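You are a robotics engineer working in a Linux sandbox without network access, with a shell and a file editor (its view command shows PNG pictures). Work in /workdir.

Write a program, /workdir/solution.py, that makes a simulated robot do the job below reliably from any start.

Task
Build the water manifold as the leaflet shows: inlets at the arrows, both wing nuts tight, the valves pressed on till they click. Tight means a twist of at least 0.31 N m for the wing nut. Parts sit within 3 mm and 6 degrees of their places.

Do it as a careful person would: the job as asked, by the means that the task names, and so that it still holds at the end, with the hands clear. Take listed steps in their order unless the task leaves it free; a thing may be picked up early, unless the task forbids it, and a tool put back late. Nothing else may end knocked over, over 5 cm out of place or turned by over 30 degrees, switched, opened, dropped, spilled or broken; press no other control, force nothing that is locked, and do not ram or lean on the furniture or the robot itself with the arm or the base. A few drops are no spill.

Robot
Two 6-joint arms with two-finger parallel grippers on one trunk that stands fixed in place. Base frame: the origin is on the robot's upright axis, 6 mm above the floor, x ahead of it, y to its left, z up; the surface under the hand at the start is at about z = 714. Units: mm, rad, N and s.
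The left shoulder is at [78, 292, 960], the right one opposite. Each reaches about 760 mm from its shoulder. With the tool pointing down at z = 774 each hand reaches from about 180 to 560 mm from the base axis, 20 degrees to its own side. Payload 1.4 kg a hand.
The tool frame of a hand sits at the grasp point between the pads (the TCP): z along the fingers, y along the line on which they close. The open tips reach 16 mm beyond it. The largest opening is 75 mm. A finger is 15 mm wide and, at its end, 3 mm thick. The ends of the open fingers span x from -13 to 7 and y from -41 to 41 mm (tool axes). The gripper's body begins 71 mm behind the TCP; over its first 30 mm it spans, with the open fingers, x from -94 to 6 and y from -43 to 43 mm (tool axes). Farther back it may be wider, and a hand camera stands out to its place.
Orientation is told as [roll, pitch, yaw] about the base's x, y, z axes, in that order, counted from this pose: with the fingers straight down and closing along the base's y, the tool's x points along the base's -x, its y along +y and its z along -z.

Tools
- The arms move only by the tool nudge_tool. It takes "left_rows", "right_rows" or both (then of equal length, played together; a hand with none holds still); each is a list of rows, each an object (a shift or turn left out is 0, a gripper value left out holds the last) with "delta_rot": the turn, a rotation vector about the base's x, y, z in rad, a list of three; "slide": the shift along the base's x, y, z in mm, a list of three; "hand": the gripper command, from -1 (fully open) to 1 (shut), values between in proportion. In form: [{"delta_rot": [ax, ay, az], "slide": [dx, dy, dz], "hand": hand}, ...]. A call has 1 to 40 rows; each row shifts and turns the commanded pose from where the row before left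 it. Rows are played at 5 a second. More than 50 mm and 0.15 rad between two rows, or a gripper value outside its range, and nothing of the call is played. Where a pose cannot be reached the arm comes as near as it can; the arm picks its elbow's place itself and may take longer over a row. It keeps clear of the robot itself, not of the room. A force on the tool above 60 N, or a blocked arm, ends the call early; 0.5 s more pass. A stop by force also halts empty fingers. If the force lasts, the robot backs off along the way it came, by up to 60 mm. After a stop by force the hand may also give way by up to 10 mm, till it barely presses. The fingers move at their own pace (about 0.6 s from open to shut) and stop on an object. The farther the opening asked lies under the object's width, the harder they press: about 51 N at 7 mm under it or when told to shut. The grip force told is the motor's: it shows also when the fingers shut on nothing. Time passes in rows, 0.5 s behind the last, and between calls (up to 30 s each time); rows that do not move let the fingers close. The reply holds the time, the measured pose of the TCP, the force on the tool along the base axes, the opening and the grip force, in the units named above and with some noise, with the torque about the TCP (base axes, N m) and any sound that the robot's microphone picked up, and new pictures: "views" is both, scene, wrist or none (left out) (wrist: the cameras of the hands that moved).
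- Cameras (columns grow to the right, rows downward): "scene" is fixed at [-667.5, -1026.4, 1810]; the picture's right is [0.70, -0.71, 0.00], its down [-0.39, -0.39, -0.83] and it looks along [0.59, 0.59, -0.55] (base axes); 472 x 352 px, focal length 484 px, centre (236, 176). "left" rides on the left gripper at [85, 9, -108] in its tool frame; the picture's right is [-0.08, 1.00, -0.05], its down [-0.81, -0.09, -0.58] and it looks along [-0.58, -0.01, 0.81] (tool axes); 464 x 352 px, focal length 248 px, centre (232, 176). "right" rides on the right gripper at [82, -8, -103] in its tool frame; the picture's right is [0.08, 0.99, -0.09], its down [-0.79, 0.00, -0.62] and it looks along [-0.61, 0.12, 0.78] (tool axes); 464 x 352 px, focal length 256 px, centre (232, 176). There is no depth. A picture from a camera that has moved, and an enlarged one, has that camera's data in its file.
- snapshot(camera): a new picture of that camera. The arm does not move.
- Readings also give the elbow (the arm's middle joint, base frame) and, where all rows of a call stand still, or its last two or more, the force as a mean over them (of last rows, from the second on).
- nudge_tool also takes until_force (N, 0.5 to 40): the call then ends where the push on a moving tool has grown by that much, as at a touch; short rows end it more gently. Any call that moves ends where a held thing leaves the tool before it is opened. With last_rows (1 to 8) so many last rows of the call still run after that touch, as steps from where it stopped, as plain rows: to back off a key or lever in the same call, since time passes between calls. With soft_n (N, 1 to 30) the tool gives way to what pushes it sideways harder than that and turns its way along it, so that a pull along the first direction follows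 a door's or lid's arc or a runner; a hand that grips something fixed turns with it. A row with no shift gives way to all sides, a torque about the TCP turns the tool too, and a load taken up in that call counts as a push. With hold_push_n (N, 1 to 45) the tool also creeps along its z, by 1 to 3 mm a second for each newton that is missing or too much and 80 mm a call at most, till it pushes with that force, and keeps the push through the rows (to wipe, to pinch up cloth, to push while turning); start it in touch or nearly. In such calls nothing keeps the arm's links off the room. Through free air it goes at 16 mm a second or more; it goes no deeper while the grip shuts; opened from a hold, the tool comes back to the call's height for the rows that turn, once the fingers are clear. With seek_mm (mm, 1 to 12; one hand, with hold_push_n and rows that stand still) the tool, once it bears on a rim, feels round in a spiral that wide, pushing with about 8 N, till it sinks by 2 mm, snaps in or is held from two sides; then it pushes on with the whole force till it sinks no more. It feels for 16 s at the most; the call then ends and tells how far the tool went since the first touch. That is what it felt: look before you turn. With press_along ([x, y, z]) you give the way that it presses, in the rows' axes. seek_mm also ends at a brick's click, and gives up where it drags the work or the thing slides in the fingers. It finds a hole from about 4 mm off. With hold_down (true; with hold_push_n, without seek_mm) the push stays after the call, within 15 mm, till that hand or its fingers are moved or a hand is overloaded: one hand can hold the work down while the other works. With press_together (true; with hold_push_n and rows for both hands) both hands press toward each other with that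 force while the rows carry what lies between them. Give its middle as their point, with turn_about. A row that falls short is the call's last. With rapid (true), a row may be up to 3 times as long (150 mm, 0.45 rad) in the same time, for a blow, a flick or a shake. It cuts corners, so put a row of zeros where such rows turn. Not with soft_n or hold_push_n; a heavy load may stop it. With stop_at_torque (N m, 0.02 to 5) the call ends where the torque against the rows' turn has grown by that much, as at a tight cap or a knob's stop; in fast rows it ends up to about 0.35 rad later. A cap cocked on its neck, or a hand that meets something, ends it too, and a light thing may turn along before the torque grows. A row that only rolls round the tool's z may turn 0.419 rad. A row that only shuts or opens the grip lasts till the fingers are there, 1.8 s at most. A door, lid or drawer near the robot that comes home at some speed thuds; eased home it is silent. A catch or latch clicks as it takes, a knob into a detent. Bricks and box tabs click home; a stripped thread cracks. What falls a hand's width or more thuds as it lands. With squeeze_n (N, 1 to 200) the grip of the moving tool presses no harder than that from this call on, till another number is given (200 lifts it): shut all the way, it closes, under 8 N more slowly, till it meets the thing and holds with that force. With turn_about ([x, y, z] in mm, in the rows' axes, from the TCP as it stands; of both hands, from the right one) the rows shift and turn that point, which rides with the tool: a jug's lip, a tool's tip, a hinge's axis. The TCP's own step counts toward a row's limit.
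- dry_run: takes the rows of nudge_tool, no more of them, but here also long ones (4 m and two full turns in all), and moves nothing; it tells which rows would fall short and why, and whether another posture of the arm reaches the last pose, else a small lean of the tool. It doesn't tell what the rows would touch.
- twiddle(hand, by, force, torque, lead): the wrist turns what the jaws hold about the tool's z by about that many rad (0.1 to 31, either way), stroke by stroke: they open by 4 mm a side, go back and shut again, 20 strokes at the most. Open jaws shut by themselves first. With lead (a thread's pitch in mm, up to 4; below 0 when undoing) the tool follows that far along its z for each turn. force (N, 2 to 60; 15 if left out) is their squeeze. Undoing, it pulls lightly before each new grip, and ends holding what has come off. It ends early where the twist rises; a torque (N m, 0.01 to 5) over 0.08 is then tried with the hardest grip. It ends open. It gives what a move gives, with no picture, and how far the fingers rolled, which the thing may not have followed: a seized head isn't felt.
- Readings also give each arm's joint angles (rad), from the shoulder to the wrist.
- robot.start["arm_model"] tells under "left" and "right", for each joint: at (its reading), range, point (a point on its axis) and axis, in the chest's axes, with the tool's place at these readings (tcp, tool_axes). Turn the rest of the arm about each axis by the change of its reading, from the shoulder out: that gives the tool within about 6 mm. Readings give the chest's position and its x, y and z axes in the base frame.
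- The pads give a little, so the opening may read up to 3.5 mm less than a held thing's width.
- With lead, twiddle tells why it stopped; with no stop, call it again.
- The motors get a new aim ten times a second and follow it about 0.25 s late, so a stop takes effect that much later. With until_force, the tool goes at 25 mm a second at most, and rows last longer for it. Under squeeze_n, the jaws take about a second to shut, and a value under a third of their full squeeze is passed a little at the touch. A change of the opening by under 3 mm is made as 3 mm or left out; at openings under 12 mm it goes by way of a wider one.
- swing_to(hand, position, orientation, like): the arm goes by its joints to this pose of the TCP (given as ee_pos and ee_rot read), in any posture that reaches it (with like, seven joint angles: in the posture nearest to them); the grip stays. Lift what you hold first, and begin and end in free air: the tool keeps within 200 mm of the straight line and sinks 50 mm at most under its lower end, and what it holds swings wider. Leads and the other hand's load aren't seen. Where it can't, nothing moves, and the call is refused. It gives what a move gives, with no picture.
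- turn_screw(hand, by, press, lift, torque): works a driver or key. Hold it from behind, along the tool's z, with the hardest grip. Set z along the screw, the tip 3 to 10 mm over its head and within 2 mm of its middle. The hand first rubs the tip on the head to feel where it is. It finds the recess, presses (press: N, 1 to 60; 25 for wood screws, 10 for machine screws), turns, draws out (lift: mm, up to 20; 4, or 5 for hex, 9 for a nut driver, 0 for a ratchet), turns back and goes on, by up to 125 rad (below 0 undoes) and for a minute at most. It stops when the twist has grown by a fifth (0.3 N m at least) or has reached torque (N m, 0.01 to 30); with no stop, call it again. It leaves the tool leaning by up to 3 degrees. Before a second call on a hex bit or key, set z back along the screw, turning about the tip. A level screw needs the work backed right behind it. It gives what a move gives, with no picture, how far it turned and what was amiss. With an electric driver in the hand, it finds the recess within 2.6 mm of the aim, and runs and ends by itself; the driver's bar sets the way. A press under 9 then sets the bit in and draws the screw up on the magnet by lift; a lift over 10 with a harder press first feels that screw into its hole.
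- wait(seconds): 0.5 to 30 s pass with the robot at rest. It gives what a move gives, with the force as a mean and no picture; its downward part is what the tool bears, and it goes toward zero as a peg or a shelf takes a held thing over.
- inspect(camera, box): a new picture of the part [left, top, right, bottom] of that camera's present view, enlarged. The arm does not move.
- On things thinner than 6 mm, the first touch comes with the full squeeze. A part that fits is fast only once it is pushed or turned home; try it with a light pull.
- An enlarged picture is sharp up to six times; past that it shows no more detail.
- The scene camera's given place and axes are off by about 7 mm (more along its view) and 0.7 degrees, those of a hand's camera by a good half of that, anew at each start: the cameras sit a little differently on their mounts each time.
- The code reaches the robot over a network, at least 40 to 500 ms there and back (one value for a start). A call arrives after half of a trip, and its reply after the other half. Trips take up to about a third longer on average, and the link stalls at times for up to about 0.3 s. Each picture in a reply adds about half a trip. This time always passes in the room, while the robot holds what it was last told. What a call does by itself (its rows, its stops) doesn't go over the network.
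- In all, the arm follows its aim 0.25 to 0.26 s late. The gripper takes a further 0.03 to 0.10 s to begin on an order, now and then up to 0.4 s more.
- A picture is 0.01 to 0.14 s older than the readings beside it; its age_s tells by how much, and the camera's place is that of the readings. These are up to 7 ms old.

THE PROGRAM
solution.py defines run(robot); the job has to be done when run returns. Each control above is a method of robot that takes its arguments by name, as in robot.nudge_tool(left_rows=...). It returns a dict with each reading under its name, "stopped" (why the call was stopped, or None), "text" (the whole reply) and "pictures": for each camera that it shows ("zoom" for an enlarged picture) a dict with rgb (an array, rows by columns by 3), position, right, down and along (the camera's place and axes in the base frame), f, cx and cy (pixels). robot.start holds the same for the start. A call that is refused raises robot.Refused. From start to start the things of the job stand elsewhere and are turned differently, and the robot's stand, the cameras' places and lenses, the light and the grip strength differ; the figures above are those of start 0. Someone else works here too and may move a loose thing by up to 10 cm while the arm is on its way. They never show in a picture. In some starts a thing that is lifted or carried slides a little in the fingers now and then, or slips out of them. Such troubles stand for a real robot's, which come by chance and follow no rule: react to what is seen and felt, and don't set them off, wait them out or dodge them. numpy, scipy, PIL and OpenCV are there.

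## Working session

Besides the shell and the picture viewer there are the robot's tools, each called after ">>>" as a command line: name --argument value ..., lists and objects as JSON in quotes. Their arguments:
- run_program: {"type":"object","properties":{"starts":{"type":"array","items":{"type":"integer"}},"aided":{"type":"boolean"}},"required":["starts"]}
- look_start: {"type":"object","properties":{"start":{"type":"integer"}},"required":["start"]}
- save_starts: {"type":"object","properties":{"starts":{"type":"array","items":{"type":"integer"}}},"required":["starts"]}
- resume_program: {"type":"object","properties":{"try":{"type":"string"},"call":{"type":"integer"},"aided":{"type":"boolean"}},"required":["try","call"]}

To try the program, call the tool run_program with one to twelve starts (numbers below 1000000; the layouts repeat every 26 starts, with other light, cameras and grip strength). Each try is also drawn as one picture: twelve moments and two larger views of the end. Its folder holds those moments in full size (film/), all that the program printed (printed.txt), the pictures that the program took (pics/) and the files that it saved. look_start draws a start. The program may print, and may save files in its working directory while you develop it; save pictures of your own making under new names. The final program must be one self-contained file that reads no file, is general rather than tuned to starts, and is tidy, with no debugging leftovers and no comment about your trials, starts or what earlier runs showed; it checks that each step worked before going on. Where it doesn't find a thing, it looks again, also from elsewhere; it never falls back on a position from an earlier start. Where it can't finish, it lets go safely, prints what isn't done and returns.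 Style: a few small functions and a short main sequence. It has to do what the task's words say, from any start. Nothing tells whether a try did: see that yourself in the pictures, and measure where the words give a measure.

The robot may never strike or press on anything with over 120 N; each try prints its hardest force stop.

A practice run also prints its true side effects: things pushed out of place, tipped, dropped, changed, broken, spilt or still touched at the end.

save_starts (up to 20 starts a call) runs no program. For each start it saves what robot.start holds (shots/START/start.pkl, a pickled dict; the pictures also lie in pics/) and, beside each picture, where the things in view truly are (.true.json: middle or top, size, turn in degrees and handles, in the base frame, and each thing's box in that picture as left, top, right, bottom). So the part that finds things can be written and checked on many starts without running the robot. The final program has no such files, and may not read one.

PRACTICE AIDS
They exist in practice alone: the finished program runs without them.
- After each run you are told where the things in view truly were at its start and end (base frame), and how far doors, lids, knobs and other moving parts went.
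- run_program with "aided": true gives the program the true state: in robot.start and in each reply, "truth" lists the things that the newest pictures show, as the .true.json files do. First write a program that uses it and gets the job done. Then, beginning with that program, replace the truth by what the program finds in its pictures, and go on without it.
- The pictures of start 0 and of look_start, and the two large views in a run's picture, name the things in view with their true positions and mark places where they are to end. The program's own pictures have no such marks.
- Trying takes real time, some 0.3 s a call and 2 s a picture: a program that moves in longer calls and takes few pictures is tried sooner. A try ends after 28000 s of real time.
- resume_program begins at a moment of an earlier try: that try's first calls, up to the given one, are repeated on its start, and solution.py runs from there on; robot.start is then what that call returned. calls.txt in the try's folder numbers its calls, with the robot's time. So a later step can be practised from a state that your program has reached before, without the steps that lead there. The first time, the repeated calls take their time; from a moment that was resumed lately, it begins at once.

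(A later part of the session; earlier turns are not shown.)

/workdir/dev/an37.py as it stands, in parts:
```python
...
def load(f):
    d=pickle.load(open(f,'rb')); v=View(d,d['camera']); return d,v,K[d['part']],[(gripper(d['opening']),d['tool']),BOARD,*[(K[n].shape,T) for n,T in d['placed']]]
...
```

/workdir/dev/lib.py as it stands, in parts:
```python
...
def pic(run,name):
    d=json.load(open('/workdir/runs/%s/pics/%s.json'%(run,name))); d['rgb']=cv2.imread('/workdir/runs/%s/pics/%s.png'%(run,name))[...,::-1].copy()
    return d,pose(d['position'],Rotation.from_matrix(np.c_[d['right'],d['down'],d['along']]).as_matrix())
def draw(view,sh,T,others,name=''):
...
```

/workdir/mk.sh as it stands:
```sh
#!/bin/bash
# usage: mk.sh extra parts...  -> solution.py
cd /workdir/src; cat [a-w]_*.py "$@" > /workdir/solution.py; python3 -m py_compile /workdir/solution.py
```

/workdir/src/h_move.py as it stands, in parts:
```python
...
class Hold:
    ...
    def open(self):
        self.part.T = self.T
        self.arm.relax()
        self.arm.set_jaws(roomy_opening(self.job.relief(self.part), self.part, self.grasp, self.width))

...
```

>>> run_program --starts '[438809,663453,187173,579007,855233,971098,905490,643763,508995,734548,634340,844747]'

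```text
start 438809: the program ran to its end; ended at 3517 s after 1584 calls; force stops 0; side effects: mf red on the floor; picture: runs/062_start438809/film.png
truly, at the start (base frame, mm): red manifold bar middle [528.0, 140.0, 756.0], turned -175.0 degrees; blue manifold bar middle [564.0, -269.0, 756.0], turned -175.0 degrees; clamp strap middle [565.0, 219.0, 742.0], turned 129.0 degrees; clamp strap middle [618.0, -311.0, 745.0], turned 96.0 degrees; wing nut middle [407.0, 257.0, 740.0], turned -41.0 degrees; wing nut middle [456.0, -328.0, 740.0], turned -123.0 degrees; red valve middle [483.0, 334.0, 727.0], turned 160.0 degrees; red valve middle [552.0, 370.0, 727.0], turned -84.0 degrees; blue valve middle [585.0, -402.0, 759.0], turned -70.0 degrees; blue valve middle [689.0, -448.0, 727.0], turned -86.0 degrees; work light middle [333.0, -757.0, 886.0], turned -39.0 degrees
truly, at the end (base frame, mm): red manifold bar middle [293.0, -38.0, 21.0], turned -93.0 degrees; blue manifold bar middle [548.0, -320.0, 756.0], turned -164.0 degrees; clamp strap middle [457.0, 158.0, 742.0], turned 140.0 degrees; clamp strap middle [610.0, -353.0, 745.0], turned 107.0 degrees; wing nut middle [297.0, 161.0, 739.0], turned -28.0 degrees; wing nut middle [459.0, -402.0, 739.0], turned -111.0 degrees; red valve middle [483.0, 334.0, 727.0], turned 160.0 degrees; red valve middle [552.0, 370.0, 727.0], turned -84.0 degrees; blue valve middle [574.0, -436.0, 749.0], turned -102.0 degrees; blue valve middle [704.0, -489.0, 727.0], turned -69.0 degrees
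A red bar slipped from the fingers; looking for it.
Stopped: a red bar was not found. Not fitted: red bar, blue bar, strap, strap, wing nut, wing nut, red valve, red valve, blue valve, blue valve

start 663453: the program ran to its end; ended at 2257 s after 1111 calls; force stops 0; side effects: none; picture: runs/062_start663453/film.png
truly, at the start (base frame, mm): red manifold bar middle [408.0, 257.0, 764.0], turned -179.0 degrees; blue manifold bar middle [413.0, -153.0, 764.0], turned -179.0 degrees; clamp strap middle [430.0, 306.0, 754.0], turned 86.0 degrees; clamp strap middle [459.0, -209.0, 754.0], turned 90.0 degrees; wing nut middle [367.0, 424.0, 733.0], turned -149.0 degrees; wing nut middle [324.0, -229.0, 748.0], turned -165.0 degrees; red valve middle [411.0, 361.0, 751.0], turned -45.0 degrees; red valve middle [526.0, 433.0, 739.0], turned 115.0 degrees; blue valve middle [392.0, -256.0, 751.0], turned -169.0 degrees; blue valve middle [537.0, -283.0, 750.0], turned 80.0 degrees; manifold backboard middle [410.0, 52.0, 776.0], turned -89.0 degrees; manifold job board middle [410.0, 52.0, 738.0], turned -89.0 degrees; work light middle [146.0, -623.0, 895.0], turned -43.0 degrees; manifold leaflet middle [672.0, 143.0, 859.0], turned -87.0 degrees
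truly, at the end (base frame, mm): red manifold bar middle [452.0, 62.0, 787.0], turned -89.0 degrees; blue manifold bar middle [368.0, 60.0, 787.0], turned -89.0 degrees; clamp strap middle [410.0, 148.0, 795.0], turned 90.0 degrees; clamp strap middle [411.0, -42.0, 795.0], turned 90.0 degrees; wing nut middle [409.0, 148.0, 809.0], turned 60.0 degrees; wing nut middle [411.0, -42.0, 809.0], turned -86.0 degrees; red valve middle [447.0, 99.0, 825.0], turned -89.0 degrees; red valve middle [448.0, 9.0, 825.0], turned -89.0 degrees; blue valve middle [364.0, 6.0, 825.0], turned -88.0 degrees; blue valve middle [362.0, 97.0, 825.0], turned -90.0 degrees; work light middle [146.0, -623.0, 895.0], turned -43.0 degrees
The manifold is built: both wing nuts are tight and all four valves have clicked.

start 187173: the program ran to its end; ended at 1956 s after 1039 calls; force stops 0; side effects: none; picture: runs/062_start187173/film.png
truly, at the start (base frame, mm): red manifold bar middle [452.0, 242.0, 767.0], turned -178.0 degrees; blue manifold bar middle [468.0, -167.0, 767.0], turned -178.0 degrees; clamp strap middle [491.0, 314.0, 754.0], turned -109.0 degrees; clamp strap middle [514.0, -218.0, 757.0], turned 84.0 degrees; wing nut middle [374.0, 310.0, 751.0], turned -175.0 degrees; wing nut middle [375.0, -251.0, 751.0], turned -34.0 degrees; red valve middle [426.0, 430.0, 739.0], turned -165.0 degrees; red valve middle [504.0, 422.0, 739.0], turned 107.0 degrees; blue valve middle [490.0, -273.0, 771.0], turned -79.0 degrees; blue valve middle [549.0, -276.0, 771.0], turned -107.0 degrees; manifold backboard middle [460.0, 37.0, 779.0], turned -88.0 degrees; work light middle [213.0, -644.0, 898.0], turned -42.0 degrees; manifold job board middle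 [460.0, 37.0, 741.0], turned -88.0 degrees; work light battery middle [123.0, -750.0, 1044.0], turned -42.0 degrees
truly, at the end (base frame, mm): red manifold bar middle [502.0, 48.0, 790.0], turned -88.0 degrees; blue manifold bar middle [418.0, 45.0, 790.0], turned -88.0 degrees; clamp strap middle [456.0, 133.0, 798.0], turned -88.0 degrees; clamp strap middle [463.0, -57.0, 798.0], turned 92.0 degrees; wing nut middle [457.0, 133.0, 812.0], turned 62.0 degrees; wing nut middle [464.0, -57.0, 812.0], turned -142.0 degrees; red valve middle [496.0, 85.0, 828.0], turned -87.0 degrees; red valve middle [499.0, -5.0, 828.0], turned -88.0 degrees; blue valve middle [415.0, -8.0, 828.0], turned -88.0 degrees; blue valve middle [411.0, 82.0, 828.0], turned -87.0 degrees; work light battery middle [123.0, -750.0, 1044.0], turned -42.0 degrees; work light middle [213.0, -644.0, 898.0], turned -42.0 degrees
The manifold is built: both wing nuts are tight and all four valves have clicked.

start 579007: the program ran to its end; ended at 2355 s after 1087 calls; force stops 0; side effects: none; picture: runs/062_start579007/film.png
truly, at the start (base frame, mm): red manifold bar middle [392.0, 212.0, 755.0], turned -177.0 degrees; blue manifold bar middle [416.0, -197.0, 755.0], turned -177.0 degrees; clamp strap middle [425.0, 282.0, 745.0], turned 95.0 degrees; clamp strap middle [442.0, -250.0, 743.0], turned 110.0 degrees; wing nut middle [315.0, 387.0, 724.0], turned 155.0 degrees; wing nut middle [315.0, -261.0, 739.0], turned -150.0 degrees; red valve middle [438.0, 420.0, 727.0], turned -179.0 degrees; red valve middle [523.0, 378.0, 731.0], turned 47.0 degrees; blue valve middle [458.0, -297.0, 759.0], turned -81.0 degrees; blue valve middle [560.0, -301.0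, 739.0], turned 28.0 degrees; manifold backboard middle [404.0, 8.0, 766.0], turned -87.0 degrees; manifold job board middle [404.0, 8.0, 729.0], turned -87.0 degrees; work light middle [170.0, -679.0, 885.0], turned -41.0 degrees
truly, at the end (base frame, mm): red manifold bar middle [446.0, 19.0, 778.0], turned -87.0 degrees; blue manifold bar middle [362.0, 15.0, 778.0], turned -87.0 degrees; clamp strap middle [398.0, 103.0, 785.0], turned 93.0 degrees; clamp strap middle [410.0, -87.0, 785.0], turned 93.0 degrees; wing nut middle [399.0, 103.0, 800.0], turned -57.0 degrees; wing nut middle [410.0, -87.0, 800.0], turned -82.0 degrees; red valve middle [444.0, -35.0, 816.0], turned -86.0 degrees; red valve middle [439.0, 55.0, 816.0], turned -87.0 degrees; blue valve middle [360.0, -38.0, 816.0], turned -86.0 degrees; blue valve middle [355.0, 52.0, 816.0], turned -87.0 degrees; work light middle [170.0, -679.0, 885.0], turned -41.0 degrees
The manifold is built: both wing nuts are tight and all four valves have clicked.

start 855233: the program ran to its end; ended at 2278 s after 1168 calls; force stops 0; side effects: none; picture: runs/062_start855233/film.png
truly, at the start (base frame, mm): red manifold bar middle [483.0, 174.0, 758.0], turned -178.0 degrees; blue manifold bar middle [498.0, -236.0, 758.0], turned -178.0 degrees; clamp strap middle [524.0, 257.0, 744.0], turned 85.0 degrees; clamp strap middle [549.0, -304.0, 747.0], turned 89.0 degrees; wing nut middle [474.0, 344.0, 727.0], turned -7.0 degrees; wing nut middle [414.0, -331.0, 742.0], turned -161.0 degrees; red valve middle [536.0, 356.0, 730.0], turned -136.0 degrees; red valve middle [624.0, 356.0, 729.0], turned -103.0 degrees; blue valve middle [533.0, -352.0, 761.0], turned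 -88.0 degrees; blue valve middle [612.0, -375.0, 747.0], turned -145.0 degrees; work light middle [243.0, -712.0, 888.0], turned -42.0 degrees; manifold backboard middle [491.0, -31.0, 769.0], turned -88.0 degrees; manifold job board middle [491.0, -31.0, 732.0], turned -88.0 degrees
truly, at the end (base frame, mm): red manifold bar middle [532.0, -21.0, 781.0], turned -88.0 degrees; blue manifold bar middle [448.0, -24.0, 781.0], turned -88.0 degrees; clamp strap middle [488.0, 64.0, 788.0], turned 92.0 degrees; clamp strap middle [493.0, -126.0, 788.0], turned 92.0 degrees; wing nut middle [487.0, 64.0, 803.0], turned -21.0 degrees; wing nut middle [494.0, -126.0, 803.0], turned 179.0 degrees; red valve middle [526.0, 15.0, 818.0], turned -88.0 degrees; red valve middle [529.0, -75.0, 818.0], turned -88.0 degrees; blue valve middle [445.0, -77.0, 818.0], turned -88.0 degrees; blue valve middle [442.0, 13.0, 818.0], turned -87.0 degrees; work light middle [243.0, -712.0, 888.0], turned -42.0 degrees
A wing nut slipped from the fingers; looking for it.
The manifold is built: both wing nuts are tight and all four valves have clicked.

start 971098: the program ran to its end; ended at 2390 s after 1213 calls; force stops 0; side effects: none; picture: runs/062_start971098/film.png
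truly, at the start (base frame, mm): red manifold bar middle [449.0, 260.0, 758.0], turned 179.0 degrees; blue manifold bar middle [441.0, -150.0, 758.0], turned 179.0 degrees; clamp strap middle [495.0, 316.0, 747.0], turned -91.0 degrees; clamp strap middle [485.0, -208.0, 747.0], turned 100.0 degrees; wing nut middle [366.0, 385.0, 742.0], turned -122.0 degrees; wing nut middle [387.0, -240.0, 742.0], turned 21.0 degrees; red valve middle [473.0, 472.0, 729.0], turned -106.0 degrees; red valve middle [575.0, 458.0, 729.0], turned 171.0 degrees; blue valve middle [489.0, -252.0, 744.0], turned -172.0 degrees; blue valve middle [535.0, -289.0, 746.0], turned 109.0 degrees; manifold backboard middle [445.0, 55.0, 769.0], turned -91.0 degrees; work light middle [158.0, -611.0, 888.0], turned -45.0 degrees; manifold job board middle [445.0, 55.0, 732.0], turned -91.0 degrees; work light battery middle [62.0, -711.0, 1034.0], turned -45.0 degrees
truly, at the end (base frame, mm): red manifold bar middle [487.0, 63.0, 781.0], turned -91.0 degrees; blue manifold bar middle [402.0, 64.0, 781.0], turned -91.0 degrees; clamp strap middle [447.0, 150.0, 788.0], turned -92.0 degrees; clamp strap middle [443.0, -40.0, 788.0], turned 88.0 degrees; wing nut middle [447.0, 150.0, 802.0], turned -87.0 degrees; wing nut middle [442.0, -40.0, 802.0], turned -21.0 degrees; red valve middle [483.0, 100.0, 818.0], turned -92.0 degrees; red valve middle [481.0, 10.0, 818.0], turned -90.0 degrees; blue valve middle [396.0, 11.0, 818.0], turned -91.0 degrees; blue valve middle [398.0, 101.0, 818.0], turned -93.0 degrees; work light battery middle [62.0, -711.0, 1034.0], turned -45.0 degrees; work light middle [158.0, -611.0, 888.0], turned -45.0 degrees
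A wing nut slipped from the fingers; looking for it.
The manifold is built: both wing nuts are tight and all four valves have clicked.

start 905490: the program ran to its end; ended at 2101 s after 1070 calls; force stops 0; side effects: none; picture: runs/062_start905490/film.png
truly, at the start (base frame, mm): red manifold bar middle [399.0, -241.0, 750.0], turned 176.0 degrees; blue manifold bar middle [426.0, 169.0, 750.0], turned 176.0 degrees; clamp strap middle [480.0, 235.0, 740.0], turned 88.0 degrees; clamp strap middle [434.0, -322.0, 736.0], turned 95.0 degrees; wing nut middle [347.0, 345.0, 719.0], turned -164.0 degrees; wing nut middle [328.0, -282.0, 734.0], turned 59.0 degrees; red valve middle [459.0, 379.0, 722.0], turned -122.0 degrees; red valve middle [556.0, 302.0, 738.0], turned -60.0 degrees; blue valve middle [412.0, -381.0, 754.0], turned -88.0 degrees; blue valve middle [496.0, -347.0, 739.0], turned 62.0 degrees; manifold backboard middle [413.0, -36.0, 762.0], turned -94.0 degrees; manifold job board middle [413.0, -36.0, 724.0], turned -94.0 degrees; manifold leaflet middle [674.0, -105.0, 844.0], turned -93.0 degrees
truly, at the end (base frame, mm): red manifold bar middle [456.0, -31.0, 773.0], turned -94.0 degrees; blue manifold bar middle [372.0, -26.0, 773.0], turned -94.0 degrees; clamp strap middle [420.0, 59.0, 780.0], turned 86.0 degrees; clamp strap middle [407.0, -131.0, 780.0], turned 86.0 degrees; wing nut middle [420.0, 59.0, 795.0], turned -136.0 degrees; wing nut middle [407.0, -131.0, 795.0], turned 98.0 degrees; red valve middle [454.0, 7.0, 811.0], turned -93.0 degrees; red valve middle [448.0, -83.0, 811.0], turned -93.0 degrees; blue valve middle [363.0, -78.0, 811.0], turned -93.0 degrees; blue valve middle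 [370.0, 11.0, 811.0], turned -94.0 degrees
A wing nut slipped from the fingers; looking for it.
The manifold is built: both wing nuts are tight and all four valves have clicked.

start 643763: the program ran to its end; ended at 2948 s after 1462 calls; force stops 0; side effects: none; picture: runs/062_start643763/film.png
truly, at the start (base frame, mm): red manifold bar middle [511.0, 264.0, 760.0], turned -174.0 degrees; blue manifold bar middle [555.0, -144.0, 760.0], turned -174.0 degrees; clamp strap middle [531.0, 322.0, 749.0], turned 98.0 degrees; clamp strap middle [601.0, -193.0, 749.0], turned 90.0 degrees; wing nut middle [416.0, 373.0, 743.0], turned 152.0 degrees; wing nut middle [529.0, -249.0, 743.0], turned -143.0 degrees; red valve middle [539.0, 442.0, 731.0], turned -83.0 degrees; red valve middle [587.0, 452.0, 737.0], turned 118.0 degrees; blue valve middle [603.0, -230.0, 763.0], turned -80.0 degrees; blue valve middle [758.0, -255.0, 731.0], turned 164.0 degrees; work light middle [334.0, -637.0, 890.0], turned -38.0 degrees; manifold backboard middle [533.0, 60.0, 771.0], turned -84.0 degrees; manifold job board middle [533.0, 60.0, 734.0], turned -84.0 degrees
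truly, at the end (base frame, mm): red manifold bar middle [573.0, 72.0, 783.0], turned -84.0 degrees; blue manifold bar middle [489.0, 63.0, 783.0], turned -84.0 degrees; clamp strap middle [521.0, 154.0, 790.0], turned 96.0 degrees; clamp strap middle [541.0, -36.0, 790.0], turned 96.0 degrees; wing nut middle [521.0, 153.0, 804.0], turned -13.0 degrees; wing nut middle [542.0, -36.0, 804.0], turned 21.0 degrees; red valve middle [564.0, 109.0, 820.0], turned -84.0 degrees; red valve middle [573.0, 19.0, 820.0], turned -85.0 degrees; blue valve middle [490.0, 10.0, 820.0], turned -83.0 degrees; blue valve middle [699.0, -48.0, 731.0], turned 165.0 degrees; work light middle [334.0, -637.0, 890.0], turned -38.0 degrees
truly, parts that move: work light switch turns from -25 (shut) to 25 (open) degrees: 25 at the start, 25 to 25 on the way, 25 at the end; work light battery release button slides from 0 (shut) to 3 (open) mm: -0 at the start, -0 to -0 on the way, -0 at the end
A blue valve slipped from the fingers; looking for it.
Stopped: a blue valve could not be fitted. Not fitted: blue valve

start 508995: the program ran to its end; ended at 1897 s after 1022 calls; force stops 0; side effects: none; picture: runs/062_start508995/film.png
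truly, at the start (base frame, mm): red manifold bar middle [453.0, 277.0, 768.0], turned -178.0 degrees; blue manifold bar middle [467.0, -133.0, 768.0], turned -178.0 degrees; clamp strap middle [500.0, 349.0, 758.0], turned 100.0 degrees; clamp strap middle [514.0, -189.0, 758.0], turned -88.0 degrees; wing nut middle [382.0, 462.0, 737.0], turned -119.0 degrees; wing nut middle [360.0, -199.0, 752.0], turned 145.0 degrees; red valve middle [402.0, 372.0, 755.0], turned -135.0 degrees; red valve middle [466.0, 494.0, 740.0], turned 29.0 degrees; blue valve middle [472.0, -245.0, 772.0], turned -97.0 degrees; blue valve middle [590.0, -300.0, 748.0], turned -48.0 degrees; work light middle [209.0, -608.0, 898.0], turned -42.0 degrees; manifold backboard middle [460.0, 72.0, 779.0], turned -88.0 degrees; manifold job board middle [460.0, 72.0, 742.0], turned -88.0 degrees
truly, at the end (base frame, mm): red manifold bar middle [502.0, 82.0, 791.0], turned -88.0 degrees; blue manifold bar middle [417.0, 79.0, 791.0], turned -88.0 degrees; clamp strap middle [456.0, 167.0, 798.0], turned 92.0 degrees; clamp strap middle [462.0, -23.0, 798.0], turned -88.0 degrees; wing nut middle [457.0, 167.0, 813.0], turned 133.0 degrees; wing nut middle [463.0, -23.0, 813.0], turned -148.0 degrees; red valve middle [499.0, 29.0, 829.0], turned -88.0 degrees; red valve middle [496.0, 119.0, 829.0], turned -88.0 degrees; blue valve middle [414.0, 26.0, 829.0], turned -88.0 degrees; blue valve middle [411.0, 116.0, 829.0], turned -88.0 degrees; work light middle [209.0, -608.0, 898.0], turned -42.0 degrees
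The manifold is built: both wing nuts are tight and all four valves have clicked.

start 734548: the program ran to its end; ended at 2216 s after 1122 calls; force stops 0; side effects: none; picture: runs/062_start734548/film.png
truly, at the start (base frame, mm): red manifold bar middle [414.0, -195.0, 766.0], turned 4.0 degrees; blue manifold bar middle [387.0, 214.0, 766.0], turned -176.0 degrees; clamp strap middle [406.0, 266.0, 753.0], turned 90.0 degrees; clamp strap middle [441.0, -265.0, 753.0], turned 85.0 degrees; wing nut middle [281.0, 315.0, 749.0], turned 84.0 degrees; wing nut middle [327.0, -261.0, 749.0], turned 48.0 degrees; red valve middle [448.0, 370.0, 752.0], turned 32.0 degrees; red valve middle [493.0, 428.0, 737.0], turned 113.0 degrees; blue valve middle [452.0, -310.0, 769.0], turned -86.0 degrees; blue valve middle [537.0, -378.0, 744.0], turned -77.0 degrees; manifold backboard middle [401.0, 9.0, 777.0], turned -86.0 degrees; manifold job board middle [401.0, 9.0, 740.0], turned -86.0 degrees; work light middle [172.0, -679.0, 896.0], turned -40.0 degrees; manifold leaflet middle [652.0, 26.0, 860.0], turned -86.0 degrees
truly, at the end (base frame, mm): red manifold bar middle [442.0, 21.0, 788.0], turned -86.0 degrees; blue manifold bar middle [359.0, 16.0, 788.0], turned -86.0 degrees; clamp strap middle [395.0, 105.0, 796.0], turned 93.0 degrees; clamp strap middle [408.0, -85.0, 796.0], turned 93.0 degrees; wing nut middle [395.0, 105.0, 810.0], turned 157.0 degrees; wing nut middle [407.0, -85.0, 810.0], turned 107.0 degrees; red valve middle [435.0, 58.0, 826.0], turned -88.0 degrees; red valve middle [441.0, -32.0, 826.0], turned -85.0 degrees; blue valve middle [357.0, -37.0, 826.0], turned -85.0 degrees; blue valve middle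 [351.0, 53.0, 826.0], turned -89.0 degrees; work light middle [172.0, -679.0, 896.0], turned -40.0 degrees
The manifold is built: both wing nuts are tight and all four valves have clicked.

start 634340: the program ran to its end; ended at 1053 s after 513 calls; force stops 0; side effects: none; picture: runs/062_start634340/film.png
truly, at the start (base frame, mm): red manifold bar middle [457.0, -234.0, 760.0], turned -180.0 degrees; blue manifold bar middle [455.0, 176.0, 760.0], turned -180.0 degrees; clamp strap middle [499.0, 233.0, 749.0], turned -90.0 degrees; clamp strap middle [499.0, -312.0, 746.0], turned -73.0 degrees; wing nut middle [374.0, 338.0, 732.0], turned -40.0 degrees; wing nut middle [390.0, -326.0, 743.0], turned -9.0 degrees; red valve middle [478.0, 353.0, 739.0], turned 32.0 degrees; red valve middle [559.0, 361.0, 731.0], turned 83.0 degrees; blue valve middle [463.0, -362.0, 763.0], turned -74.0 degrees; blue valve middle [573.0, -405.0, 740.0], turned -37.0 degrees; manifold backboard middle [456.0, -29.0, 771.0], turned -90.0 degrees; work light middle [187.0, -703.0, 890.0], turned -44.0 degrees; manifold job board middle [456.0, -29.0, 734.0], turned -90.0 degrees; work light battery middle [93.0, -805.0, 1036.0], turned -44.0 degrees
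truly, at the end (base frame, mm): red manifold bar middle [499.0, -20.0, 783.0], turned -90.0 degrees; blue manifold bar middle [415.0, -21.0, 783.0], turned -90.0 degrees; clamp strap middle [456.0, 66.0, 790.0], turned -90.0 degrees; clamp strap middle [458.0, -124.0, 790.0], turned -90.0 degrees; red valve middle [479.0, 355.0, 738.0], turned 26.0 degrees; red valve middle [559.0, 361.0, 731.0], turned 83.0 degrees; blue valve middle [463.0, -362.0, 763.0], turned -74.0 degrees; blue valve middle [573.0, -406.0, 740.0], turned -39.0 degrees; work light battery middle [93.0, -805.0, 1036.0], turned -44.0 degrees; work light middle [187.0, -703.0, 890.0], turned -44.0 degrees
Stopped: a wing nut lies out of reach. Not fitted: wing nut, red valve, red valve, blue valve, blue valve

start 844747: the program ran to its end; ended at 2385 s after 1239 calls; force stops 0; side effects: none; picture: runs/062_start844747/film.png
truly, at the start (base frame, mm): red manifold bar middle [528.0, 140.0, 756.0], turned -175.0 degrees; blue manifold bar middle [564.0, -269.0, 756.0], turned -175.0 degrees; clamp strap middle [565.0, 219.0, 745.0], turned 129.0 degrees; clamp strap middle [618.0, -311.0, 745.0], turned 96.0 degrees; wing nut middle [407.0, 257.0, 740.0], turned -41.0 degrees; wing nut middle [456.0, -328.0, 740.0], turned -123.0 degrees; red valve middle [483.0, 333.0, 727.0], turned 161.0 degrees; red valve middle [572.0, 317.0, 731.0], turned 116.0 degrees; blue valve middle [585.0, -402.0, 759.0], turned -70.0 degrees; blue valve middle [690.0, -444.0, 727.0], turned -83.0 degrees; work light middle [333.0, -757.0, 886.0], turned -39.0 degrees
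truly, at the end (base frame, mm): red manifold bar middle [586.0, -53.0, 779.0], turned -85.0 degrees; blue manifold bar middle [502.0, -61.0, 779.0], turned -85.0 degrees; clamp strap middle [537.0, 30.0, 786.0], turned 95.0 degrees; clamp strap middle [552.0, -160.0, 786.0], turned 95.0 degrees; wing nut middle [536.0, 29.0, 800.0], turned -76.0 degrees; wing nut middle [553.0, -160.0, 800.0], turned -176.0 degrees; red valve middle [577.0, -16.0, 816.0], turned -86.0 degrees; red valve middle [585.0, -106.0, 816.0], turned -85.0 degrees; blue valve middle [502.0, -115.0, 816.0], turned -85.0 degrees; blue valve middle [494.0, -25.0, 816.0], turned -85.0 degrees; work light switch middle [319.0, -774.0, 1064.0], turned to 25.0 degrees (shut -25.0, open 25.0)
truly, parts that move: work light switch turns from -25 (shut) to 25 (open) degrees: 25 at the start, 25 to 25 on the way, 25 at the end
The manifold is built: both wing nuts are tight and all four valves have clicked.
```

```bash
cd /workdir && cat > sheet.py <<'E'
import glob,cv2,numpy as np,os,sys
run,a,b,step,k,cols=sys.argv[1],int(sys.argv[2]),int(sys.argv[3]),int(sys.argv[4]),float(sys.argv[5]),int(sys.argv[6])
N=lambda f:int(os.path.basename(f).split('_')[0])
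fs=sorted([f for f in glob.glob('runs/%s/pics/*.png'%run) if 'zoom' not in f and 'scene' not in f and a<=N(f)<=b],key=N)
print(len(fs),N(fs[-1])); fs=fs[::step]
ims=[cv2.putText(cv2.resize(cv2.imread(f),(int(464*k),int(352*k)),interpolation=cv2.INTER_AREA),os.path.basename(f)[:-4].replace('_left','L').replace('_right','R'),(2,12),0,.45,(0,255,255),1) for f in fs]
ims+=[ims[0]*0]*(-len(ims)%cols)
cv2.imwrite('pics/m.png',np.vstack([np.hstack(ims[i:i+cols]) for i in range(0,len(ims),cols)]))
E
python3 sheet.py 062_start438809 60 9999 3 0.42 10
```

```text
139 1659
```

View /workdir/pics/m.png

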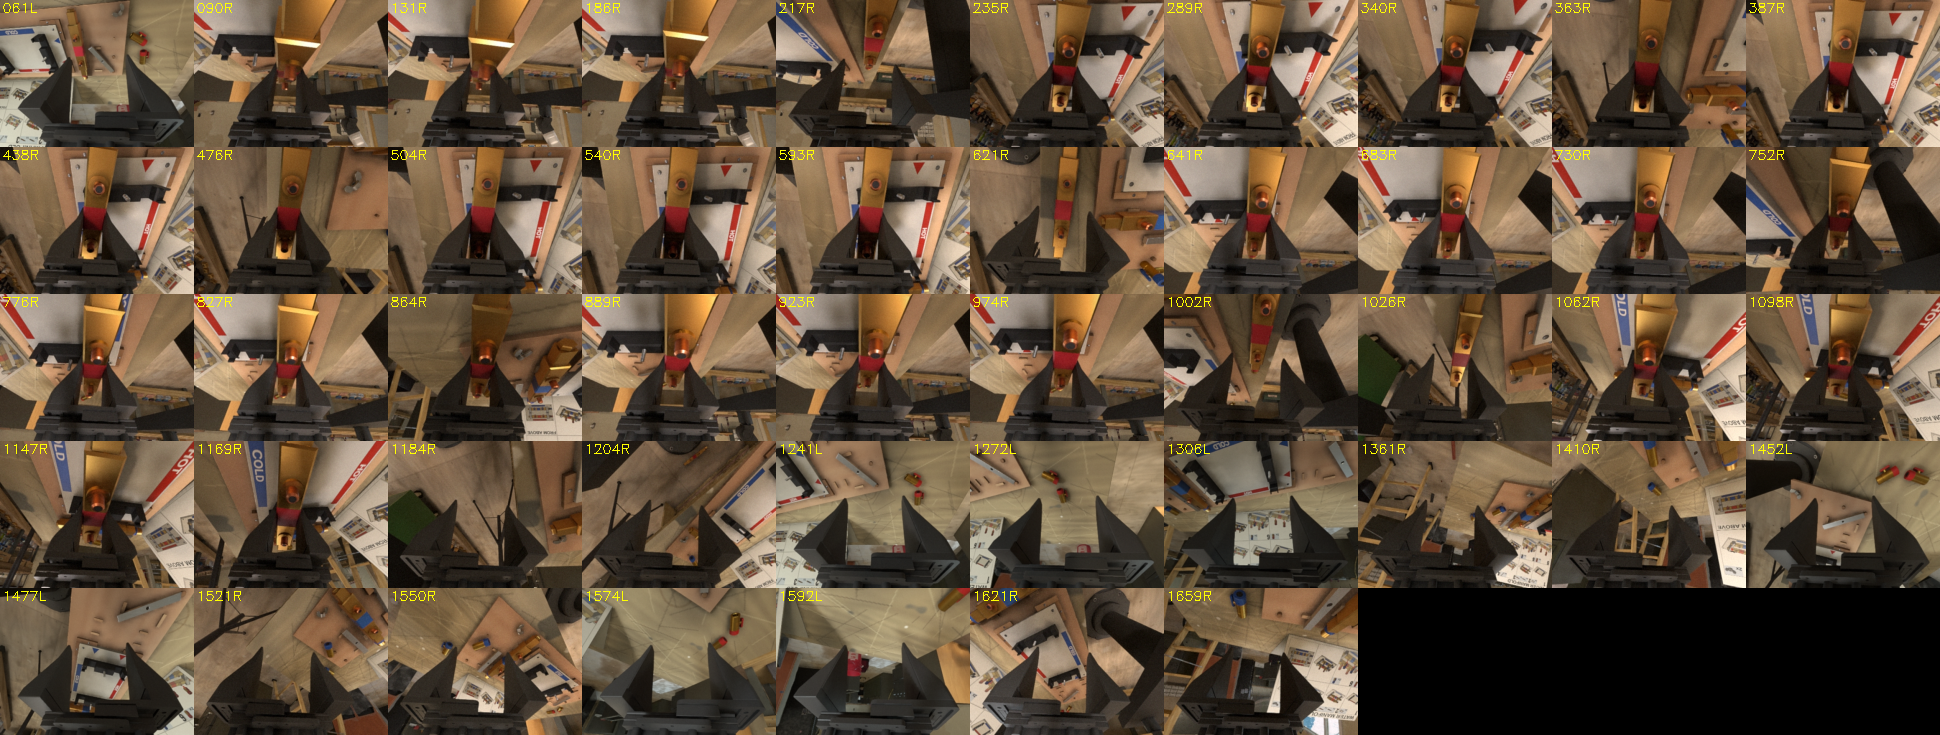

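```bash
cd /workdir && python3 - <<'E'
import glob,cv2,numpy as np,os,json
fs=sorted(glob.glob('runs/062_start438809/film/*.png')); print([os.path.basename(f) for f in fs], cv2.imread(fs[0]).shape)
ims=[]
for f in fs:
    im=cv2.imread(f); h,w=im.shape[:2]; im=im[int(h*.2):int(h*.9),int(w*.2):int(w*.85)]
    ims.append(cv2.putText(cv2.resize(im,(320,260),interpolation=cv2.INTER_AREA),os.path.basename(f),(2,12),0,.45,(0,255,255),1))
cv2.imwrite('pics/m.png',np.vstack([np.hstack(ims[i:i+6]) for i in (0,6)]))
N=lambda f:int(os.path.basename(f).split('_')[0])
for f in sorted(glob.glob('runs/062_start438809/pics/*_right.json'),key=N):
    if 60<N(f)<1200 and N(f) in (90,131,186,235,289,340,387,438,504,593,641,730,776,827,889,974,1062,1147,1169,1184): print(N(f),json.load(open(f))['position'],end='; ')
E
```

```text
['00_0s.png', '01_84s.png', '02_193s.png', '03_301s.png', '04_583s.png', '05_895s.png', '06_1227s.png', '07_1677s.png', '08_2288s.png', '09_2685s.png', '10_3146s.png', '11_3517s.png'] (400, 640, 3)
90 [525.8, -198.5, 861.2]; 131 [528.9, -202.6, 859.3]; 186 [529.6, -200.1, 863.7]; 235 [485.8, 22.2, 921.3]; 289 [490.3, 21.4, 920.0]; 340 [486.0, 21.0, 920.0]; 387 [489.0, 1.9, 938.2]; 438 [486.7, 3.5, 943.2]; 504 [489.4, -19.2, 940.8]; 593 [493.9, -22.1, 946.4]; 641 [526.2, -163.3, 912.9]; 730 [524.8, -162.8, 911.8]; 776 [532.6, -176.3, 892.9]; 827 [527.6, -177.2, 904.4]; 889 [524.4, -175.1, 876.8]; 974 [528.9, -165.7, 896.2]; 1062 [515.9, -81.7, 879.3]; 1147 [521.3, -86.9, 879.3]; 1169 [450.1, -82.6, 867.6]; 1184 [335.3, -173.2, 868.5]; 
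```

View /workdir/pics/m.png

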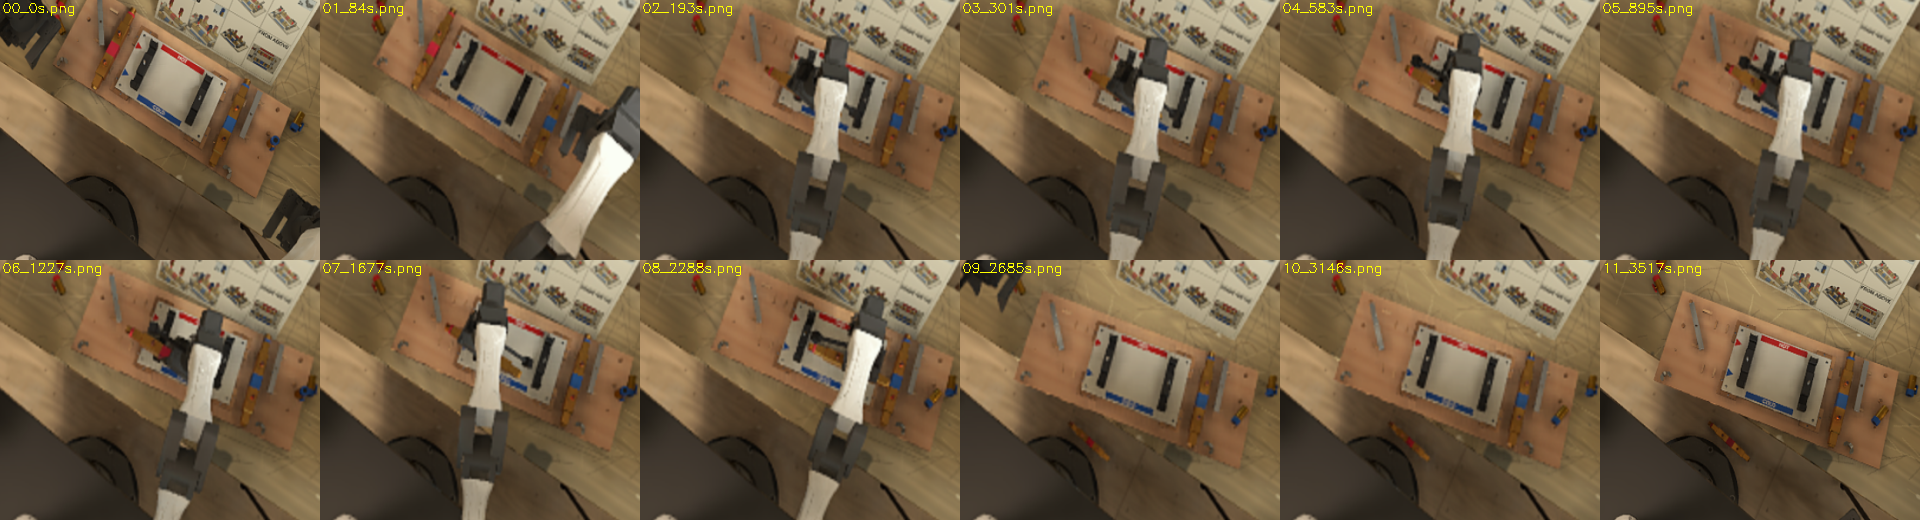

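```bash
cd /workdir && python3 sheet.py 062_start438809 56 92 1 0.6 6; python3 - <<'E'
import glob,os,json
N=lambda f:int(os.path.basename(f).split('_')[0])
for f in sorted(glob.glob('runs/062_start438809/pics/*_right.json'),key=N):
    if 50<N(f)<95: print(N(f),json.load(open(f))['position'],end='; ')
E
echo; sed -n 52,84p runs/062_start438809/calls.txt | awk '{printf "%s:%s:%s ",$1,$2,substr($4,1,5)}'; echo; sed -n '/^def lookout/,/^def mount_by/p;/^def board_in/,/^def orient/p;/^def parked/,/^def floor_at/p;/^def get_bearings/,/^def run/p' solution.py | grep -v '^$'
```

```text
4 90
55 [440.4, -400.7, 1013.2]; 83 [373.2, 113.1, 791.2]; 87 [526.4, -221.7, 833.8]; 90 [525.8, -198.5, 861.2]; 93 [528.0, -204.4, 862.5]; 
52:142.6:nudge 53:143.7:swing 54:151.3:nudge 55:151.6:inspe 56:154.2:nudge 57:157.0:nudge 58:158.9:nudge 59:160.7:nudge 60:161.9:nudge 61:164.8:nudge 62:165.1:snaps 63:165.8:inspe 64:172.2:nudge 65:172.5:snaps 66:173.2:inspe 67:177.2:nudge 68:177.5:snaps 69:178.1:inspe 70:180.6:nudge 71:180.9:snaps 72:181.5:inspe 73:184.0:nudge 74:185.8:nudge 75:187.7:nudge 76:188.8:swing 77:190.8:nudge 78:192.7:nudge 79:194.5:nudge 80:196.6:nudge 81:199.0:nudge 82:204.5:nudge 83:206.9:nudge 84:212.4:nudge 
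def lookout(arm, target, distance, yaw=0, lean=-15):
    """Joint angles from which the camera sees the target, with the tool turned as nearly as it can as asked."""
    turns = sorted(itertools.product(range(-120, 121, 15), range(-15, 61, 5)),
                   key=lambda t: abs(t[0] - yaw) + 3 * abs(t[1] - lean))
    tools = pose(target) @ np.array([leaning(*t) for t in turns]) @ pose(-carry(arm.mount, SIGHT * distance))
    return arm.joints(tools[np.argmax(np.minimum(arm.leeway(tools), 0.05))])
def mount_by_fingers(arm, view):
def board_in(arm, view):
    """The pose of the backboard in a view, or None. Any two blue patches may be the ends of its COLD label."""
    hand, fits, eye = [(gripper(arm.opening, margin=4), arm.tool)], [], view.camera[:3, 3]
    ends = [on_level(view, pixel, 750) - eye for pixel in patches(view.tones[..., 2] > 0.45, 40)[:6]]
    for a, b in itertools.permutations(ends, 2):
        scale = 96 / np.linalg.norm(b - a)
        if 0.7 < scale < 1.4:
            guess = pose(eye + scale * (a + b) / 2, Z * np.arctan2(a[0] - b[0], b[1] - a[1])) @ pose((78, 0, -16))
            fits.append(fit(view, BOARD[0], guess, hand, (30, 0.1), (12, 10, 8, 5, 3, 2)))
    T, share, _ = max(fits, key=lambda f: f[1], default=(None, 0, None))
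    return T if share > 0.6 else None
def orient(arm, view, landmark=BOARD, things=()):
def parked(arm):
    return PARKED * [SIDES[arm.side], 1, 1, 1, 1, 1]
def find_board(arm):
    """Find the backboard, and by it and by the fingers how the arm and its camera truly stand."""
    side, mounts = SIDES[arm.side], []
    def look(*where):
        arm.move(lookout(arm, *where))
        view = arm.picture()
        mounts.extend(mount for mount in [mount_by_fingers(arm, view)] if mount is not None)
        arm.mount[:3, 3] = np.median(mounts or [arm.mount], 0)[:3, 3]
        view.camera = arm.camera
        return view
    for x, y in ((400, 0), (480, 0), (320, 0), (420, 200), (420, -200)):
        T = board_in(arm, look((x, y, 750), 400, -30 * side, 5))
        if T is not None:
            break
    else:
        raise Trouble("the backboard was not found")
    level = pose(T[:3, 3], Z * np.arctan2(T[1, 0], T[0, 0]))
    arm.shoulder = inv(level) @ arm.shoulder
    arm.learn(np.eye(4), inv(level) @ T, np.diag(np.repeat([3, 0.02], 3) ** -2))
    for distance, yaw, lean in ((300, -30, 15), (260, -30, -10), (300, 50, 0), (280, -100, 20), (300, 0, 40)):
        orient(arm, look((0, 20 * side, 30), distance, yaw * side, lean))
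def floor_at(points):
def get_bearings(job):
    """Find the backboard with both cameras, then the leaflet and the parts."""
    left, right = job.arms
    for arm in job.arms:
        arm.move(parked(arm))
    find_board(left)
    find_leaflet(job, left)
    left.move(parked(left))
    find_board(right)
    job.busy, looks = right, itertools.count()
    survey(job, lambda: next(looks) == len(LOOKOUTS) or len(job.placed()) == len(job.parts))
def build(job):
    for name in [part.name for part in job.parts if not part.fitted]:
        install(job, name)
def withdraw(job):
    """Set down what the hand that worked last may still hold, open it and draw it back from the work."""
    arm = job.busy
    if arm is None:
        return
    if arm.load > 0:
        with contextlib.suppress(Slipped):
            arm.line(raised(arm.tool, TABLE - arm.tool[2, 3]), 5, free=False, until_force=10)
    arm.set_jaws(75)
    job.travel(arm, parked(arm))
def run(robot):
```

View /workdir/pics/m.png

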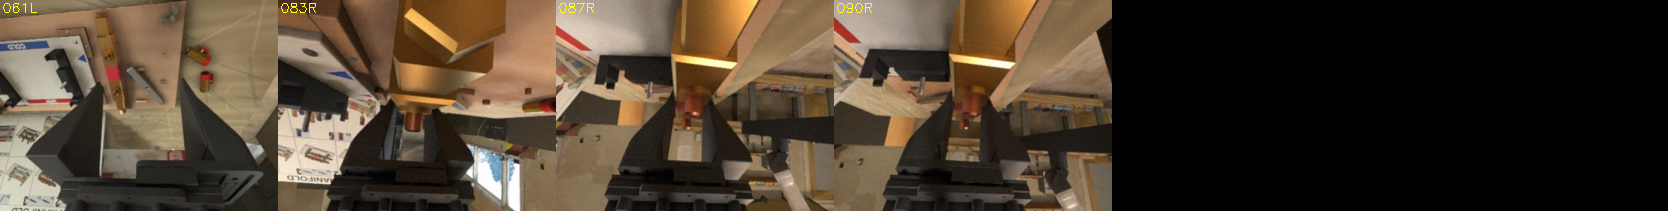

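```bash
cd /workdir && cat > solution.py <<'E'
def run(robot):
    print(robot.start["text"][:60], robot.start.get("stopped"))
    seen = {}
    for camera in ("scene", "right"):
        r = robot.snapshot(camera=camera); t = r["truth"]
        seen.update({k["name"]: k for k in (t["things"] if isinstance(t, dict) else t)})
    print(r["right_ee_pos"], r["right_ee_rot"], r["right_contact_force"])
    for n in ("red manifold bar", "manifold backboard"):
        k = seen.get(n); print(n, k and (k["centre"], k["yaw"], k["tilt"], k["foot_top_z"]))
E
```

```text
(no output)
```

>>> resume_program --try "062_start438809" --call 63 --aided true

```text
start 438809: the program crashed; ended at 167 s after 2 calls; force stops 0; side effects: mf red is still touched; picture: runs/063_start438809/film.png
truly, at the start (base frame, mm): red manifold bar middle [528.0, 140.0, 756.0], turned -175.0 degrees; blue manifold bar middle [564.0, -269.0, 756.0], turned -175.0 degrees; clamp strap middle [565.0, 219.0, 742.0], turned 129.0 degrees; clamp strap middle [618.0, -311.0, 745.0], turned 96.0 degrees; wing nut middle [407.0, 257.0, 740.0], turned -41.0 degrees; wing nut middle [456.0, -328.0, 740.0], turned -123.0 degrees; red valve middle [483.0, 334.0, 727.0], turned 160.0 degrees; red valve middle [552.0, 370.0, 727.0], turned -84.0 degrees; blue valve middle [585.0, -402.0, 759.0], turned -70.0 degrees; blue valve middle [689.0, -448.0, 727.0], turned -86.0 degrees; work light middle [333.0, -757.0, 886.0], turned -39.0 degrees
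truly, at the end (base frame, mm): red manifold bar middle [517.0, 137.0, 760.0], turned -174.0 degrees; blue manifold bar middle [564.0, -269.0, 756.0], turned -175.0 degrees; clamp strap middle [565.0, 219.0, 742.0], turned 129.0 degrees; clamp strap middle [618.0, -311.0, 745.0], turned 96.0 degrees; wing nut middle [409.0, 256.0, 739.0], turned -40.0 degrees; wing nut middle [457.0, -326.0, 739.0], turned -123.0 degrees; red valve middle [483.0, 334.0, 727.0], turned 160.0 degrees; red valve middle [552.0, 370.0, 727.0], turned -84.0 degrees; blue valve middle [585.0, -402.0, 759.0], turned -70.0 degrees; blue valve middle [689.0, -448.0, 727.0], turned -86.0 degrees; manifold backboard middle [546.0, -65.0, 767.0], turned -85.0 degrees; manifold job board middle [546.0, -65.0, 730.0], turned -85.0 degrees; manifold leaflet middle [801.0, -109.0, 850.0], turned -84.0 degrees
1.00 times; it has an f, cx and cy of its own None
Traceback (most recent call last):
  File "solution.py", line 7, in run
    print(r["right_ee_pos"], r["right_ee_rot"], r["right_contact_force"])
          ~^^^^^^^^^^^^^^^^
KeyError: 'right_ee_pos'
```

>>> resume_program --try "062_start438809" --call 64 --aided true

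```text
start 438809: the program crashed; ended at 173 s after 2 calls; force stops 0; side effects: mf red is still touched; picture: runs/064_start438809/film.png
truly, at the start (base frame, mm): red manifold bar middle [528.0, 140.0, 756.0], turned -175.0 degrees; blue manifold bar middle [564.0, -269.0, 756.0], turned -175.0 degrees; clamp strap middle [565.0, 219.0, 742.0], turned 129.0 degrees; clamp strap middle [618.0, -311.0, 745.0], turned 96.0 degrees; wing nut middle [407.0, 257.0, 740.0], turned -41.0 degrees; wing nut middle [456.0, -328.0, 740.0], turned -123.0 degrees; red valve middle [483.0, 334.0, 727.0], turned 160.0 degrees; red valve middle [552.0, 370.0, 727.0], turned -84.0 degrees; blue valve middle [585.0, -402.0, 759.0], turned -70.0 degrees; blue valve middle [689.0, -448.0, 727.0], turned -86.0 degrees; work light middle [333.0, -757.0, 886.0], turned -39.0 degrees
truly, at the end (base frame, mm): red manifold bar middle [501.0, -76.0, 810.0], turned -87.0 degrees; blue manifold bar middle [615.0, -331.0, 756.0], turned -168.0 degrees; clamp strap middle [553.0, 153.0, 742.0], turned 136.0 degrees; clamp strap middle [675.0, -368.0, 745.0], turned 103.0 degrees; wing nut middle [394.0, 165.0, 739.0], turned -32.0 degrees; wing nut middle [521.0, -407.0, 739.0], turned -114.0 degrees; red valve middle [483.0, 334.0, 727.0], turned 160.0 degrees; red valve middle [552.0, 370.0, 727.0], turned -84.0 degrees; blue valve middle [655.0, -463.0, 759.0], turned -62.0 degrees; blue valve middle [704.0, -488.0, 727.0], turned -68.0 degrees; manifold backboard middle [571.0, -132.0, 767.0], turned -78.0 degrees; manifold job board middle [570.0, -131.0, 730.0], turned -78.0 degrees; manifold leaflet middle [810.0, -108.0, 850.0], turned -81.0 degrees
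t: 172.2
left_ee_pos: [226.6, 390.0, 1039.9]
left_ee_rot: [- None
Traceback (most recent call last):
  File "solution.py", line 7, in run
    print(r["right_ee_pos"], r["right_ee_rot"], r["right_contact_force"])
          ~^^^^^^^^^^^^^^^^
KeyError: 'right_ee_pos'
```

```bash
cd /workdir && ./mk.sh && md5sum solution.py && sed -n '/^FRICTION\|^STIFF\|^BACKLASH\|^SOFT/p' solution.py && sed -n '/^def compliance/,/^class Arm/p' solution.py | grep -v '^$' && awk '/    def learn/{s=1} s&&/    def picture/{p=1} /^def patches/{exit} p' solution.py | grep -v '^$' | sed -n '8,120p'
```

```text
8b17cefbf41c7f92ec806a83306eb722  solution.py
FRICTION = np.array([[12, 27, 17, 15, 14, 15], [10, 23, 13, 12, 15, 14]]) / 1000    # rad of lag, going down and up
STIFFNESS = np.array([80, 80, 80, 10, 10, 10]) * 1000    # N mm / rad
BACKLASH = np.array([0.0034, 0.0015, 0.0004, 0.0011, 0.0022, 0.0017])
def compliance(q, tip):
    """How far the joints' commands must lead for each N and N mm with which the point tip of the tool is to bear."""
    return jacobian_of(lambda joints: tool_at(joints) @ tip, q) / STIFFNESS
def sag(q):
    """What the arm's weight bends into its joints, unseen by the motors."""
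    lean = np.cos(q[4]) * np.sin(q[1:4].sum())
    return 0.004 * np.array([0, np.sin(q[1]), np.sin(q[1] + q[2] - CRANK), lean + np.tanh(20 * lean) / 2, 0, 0])
def arc(start, goal, lift=0.0):
    """A path between two sets of joint angles, on which the shoulder rises by lift (rad)."""
    count = int(max(np.abs((goal - start) / [0.07, 0.07, 0.09, 0.12, 0.12, 0.12]).max(), 1) + lift / 0.025) + 1
    share = np.arange(1, count + 1)[:, None] / count
    return start + (goal - start) * (3 - 2 * share) * share ** 2 - lift * np.sin(np.pi * share) * np.eye(6)[1]
class Arm:
        reply = self.robot.inspect(camera=self.side, box=[*map(float, corner), *map(float, corner + part)])
        return View(reply["pictures"]["zoom"], self.camera)
# ---------------------------------------------------------------- finding things
PARKED = np.array([0.5, -0.45, 1.95, 1.3, 0, 0])
SIGHT = unit(np.array([0, -0.3, 1]))    # the middle of what a camera sees past the fingers, in its own axes
```

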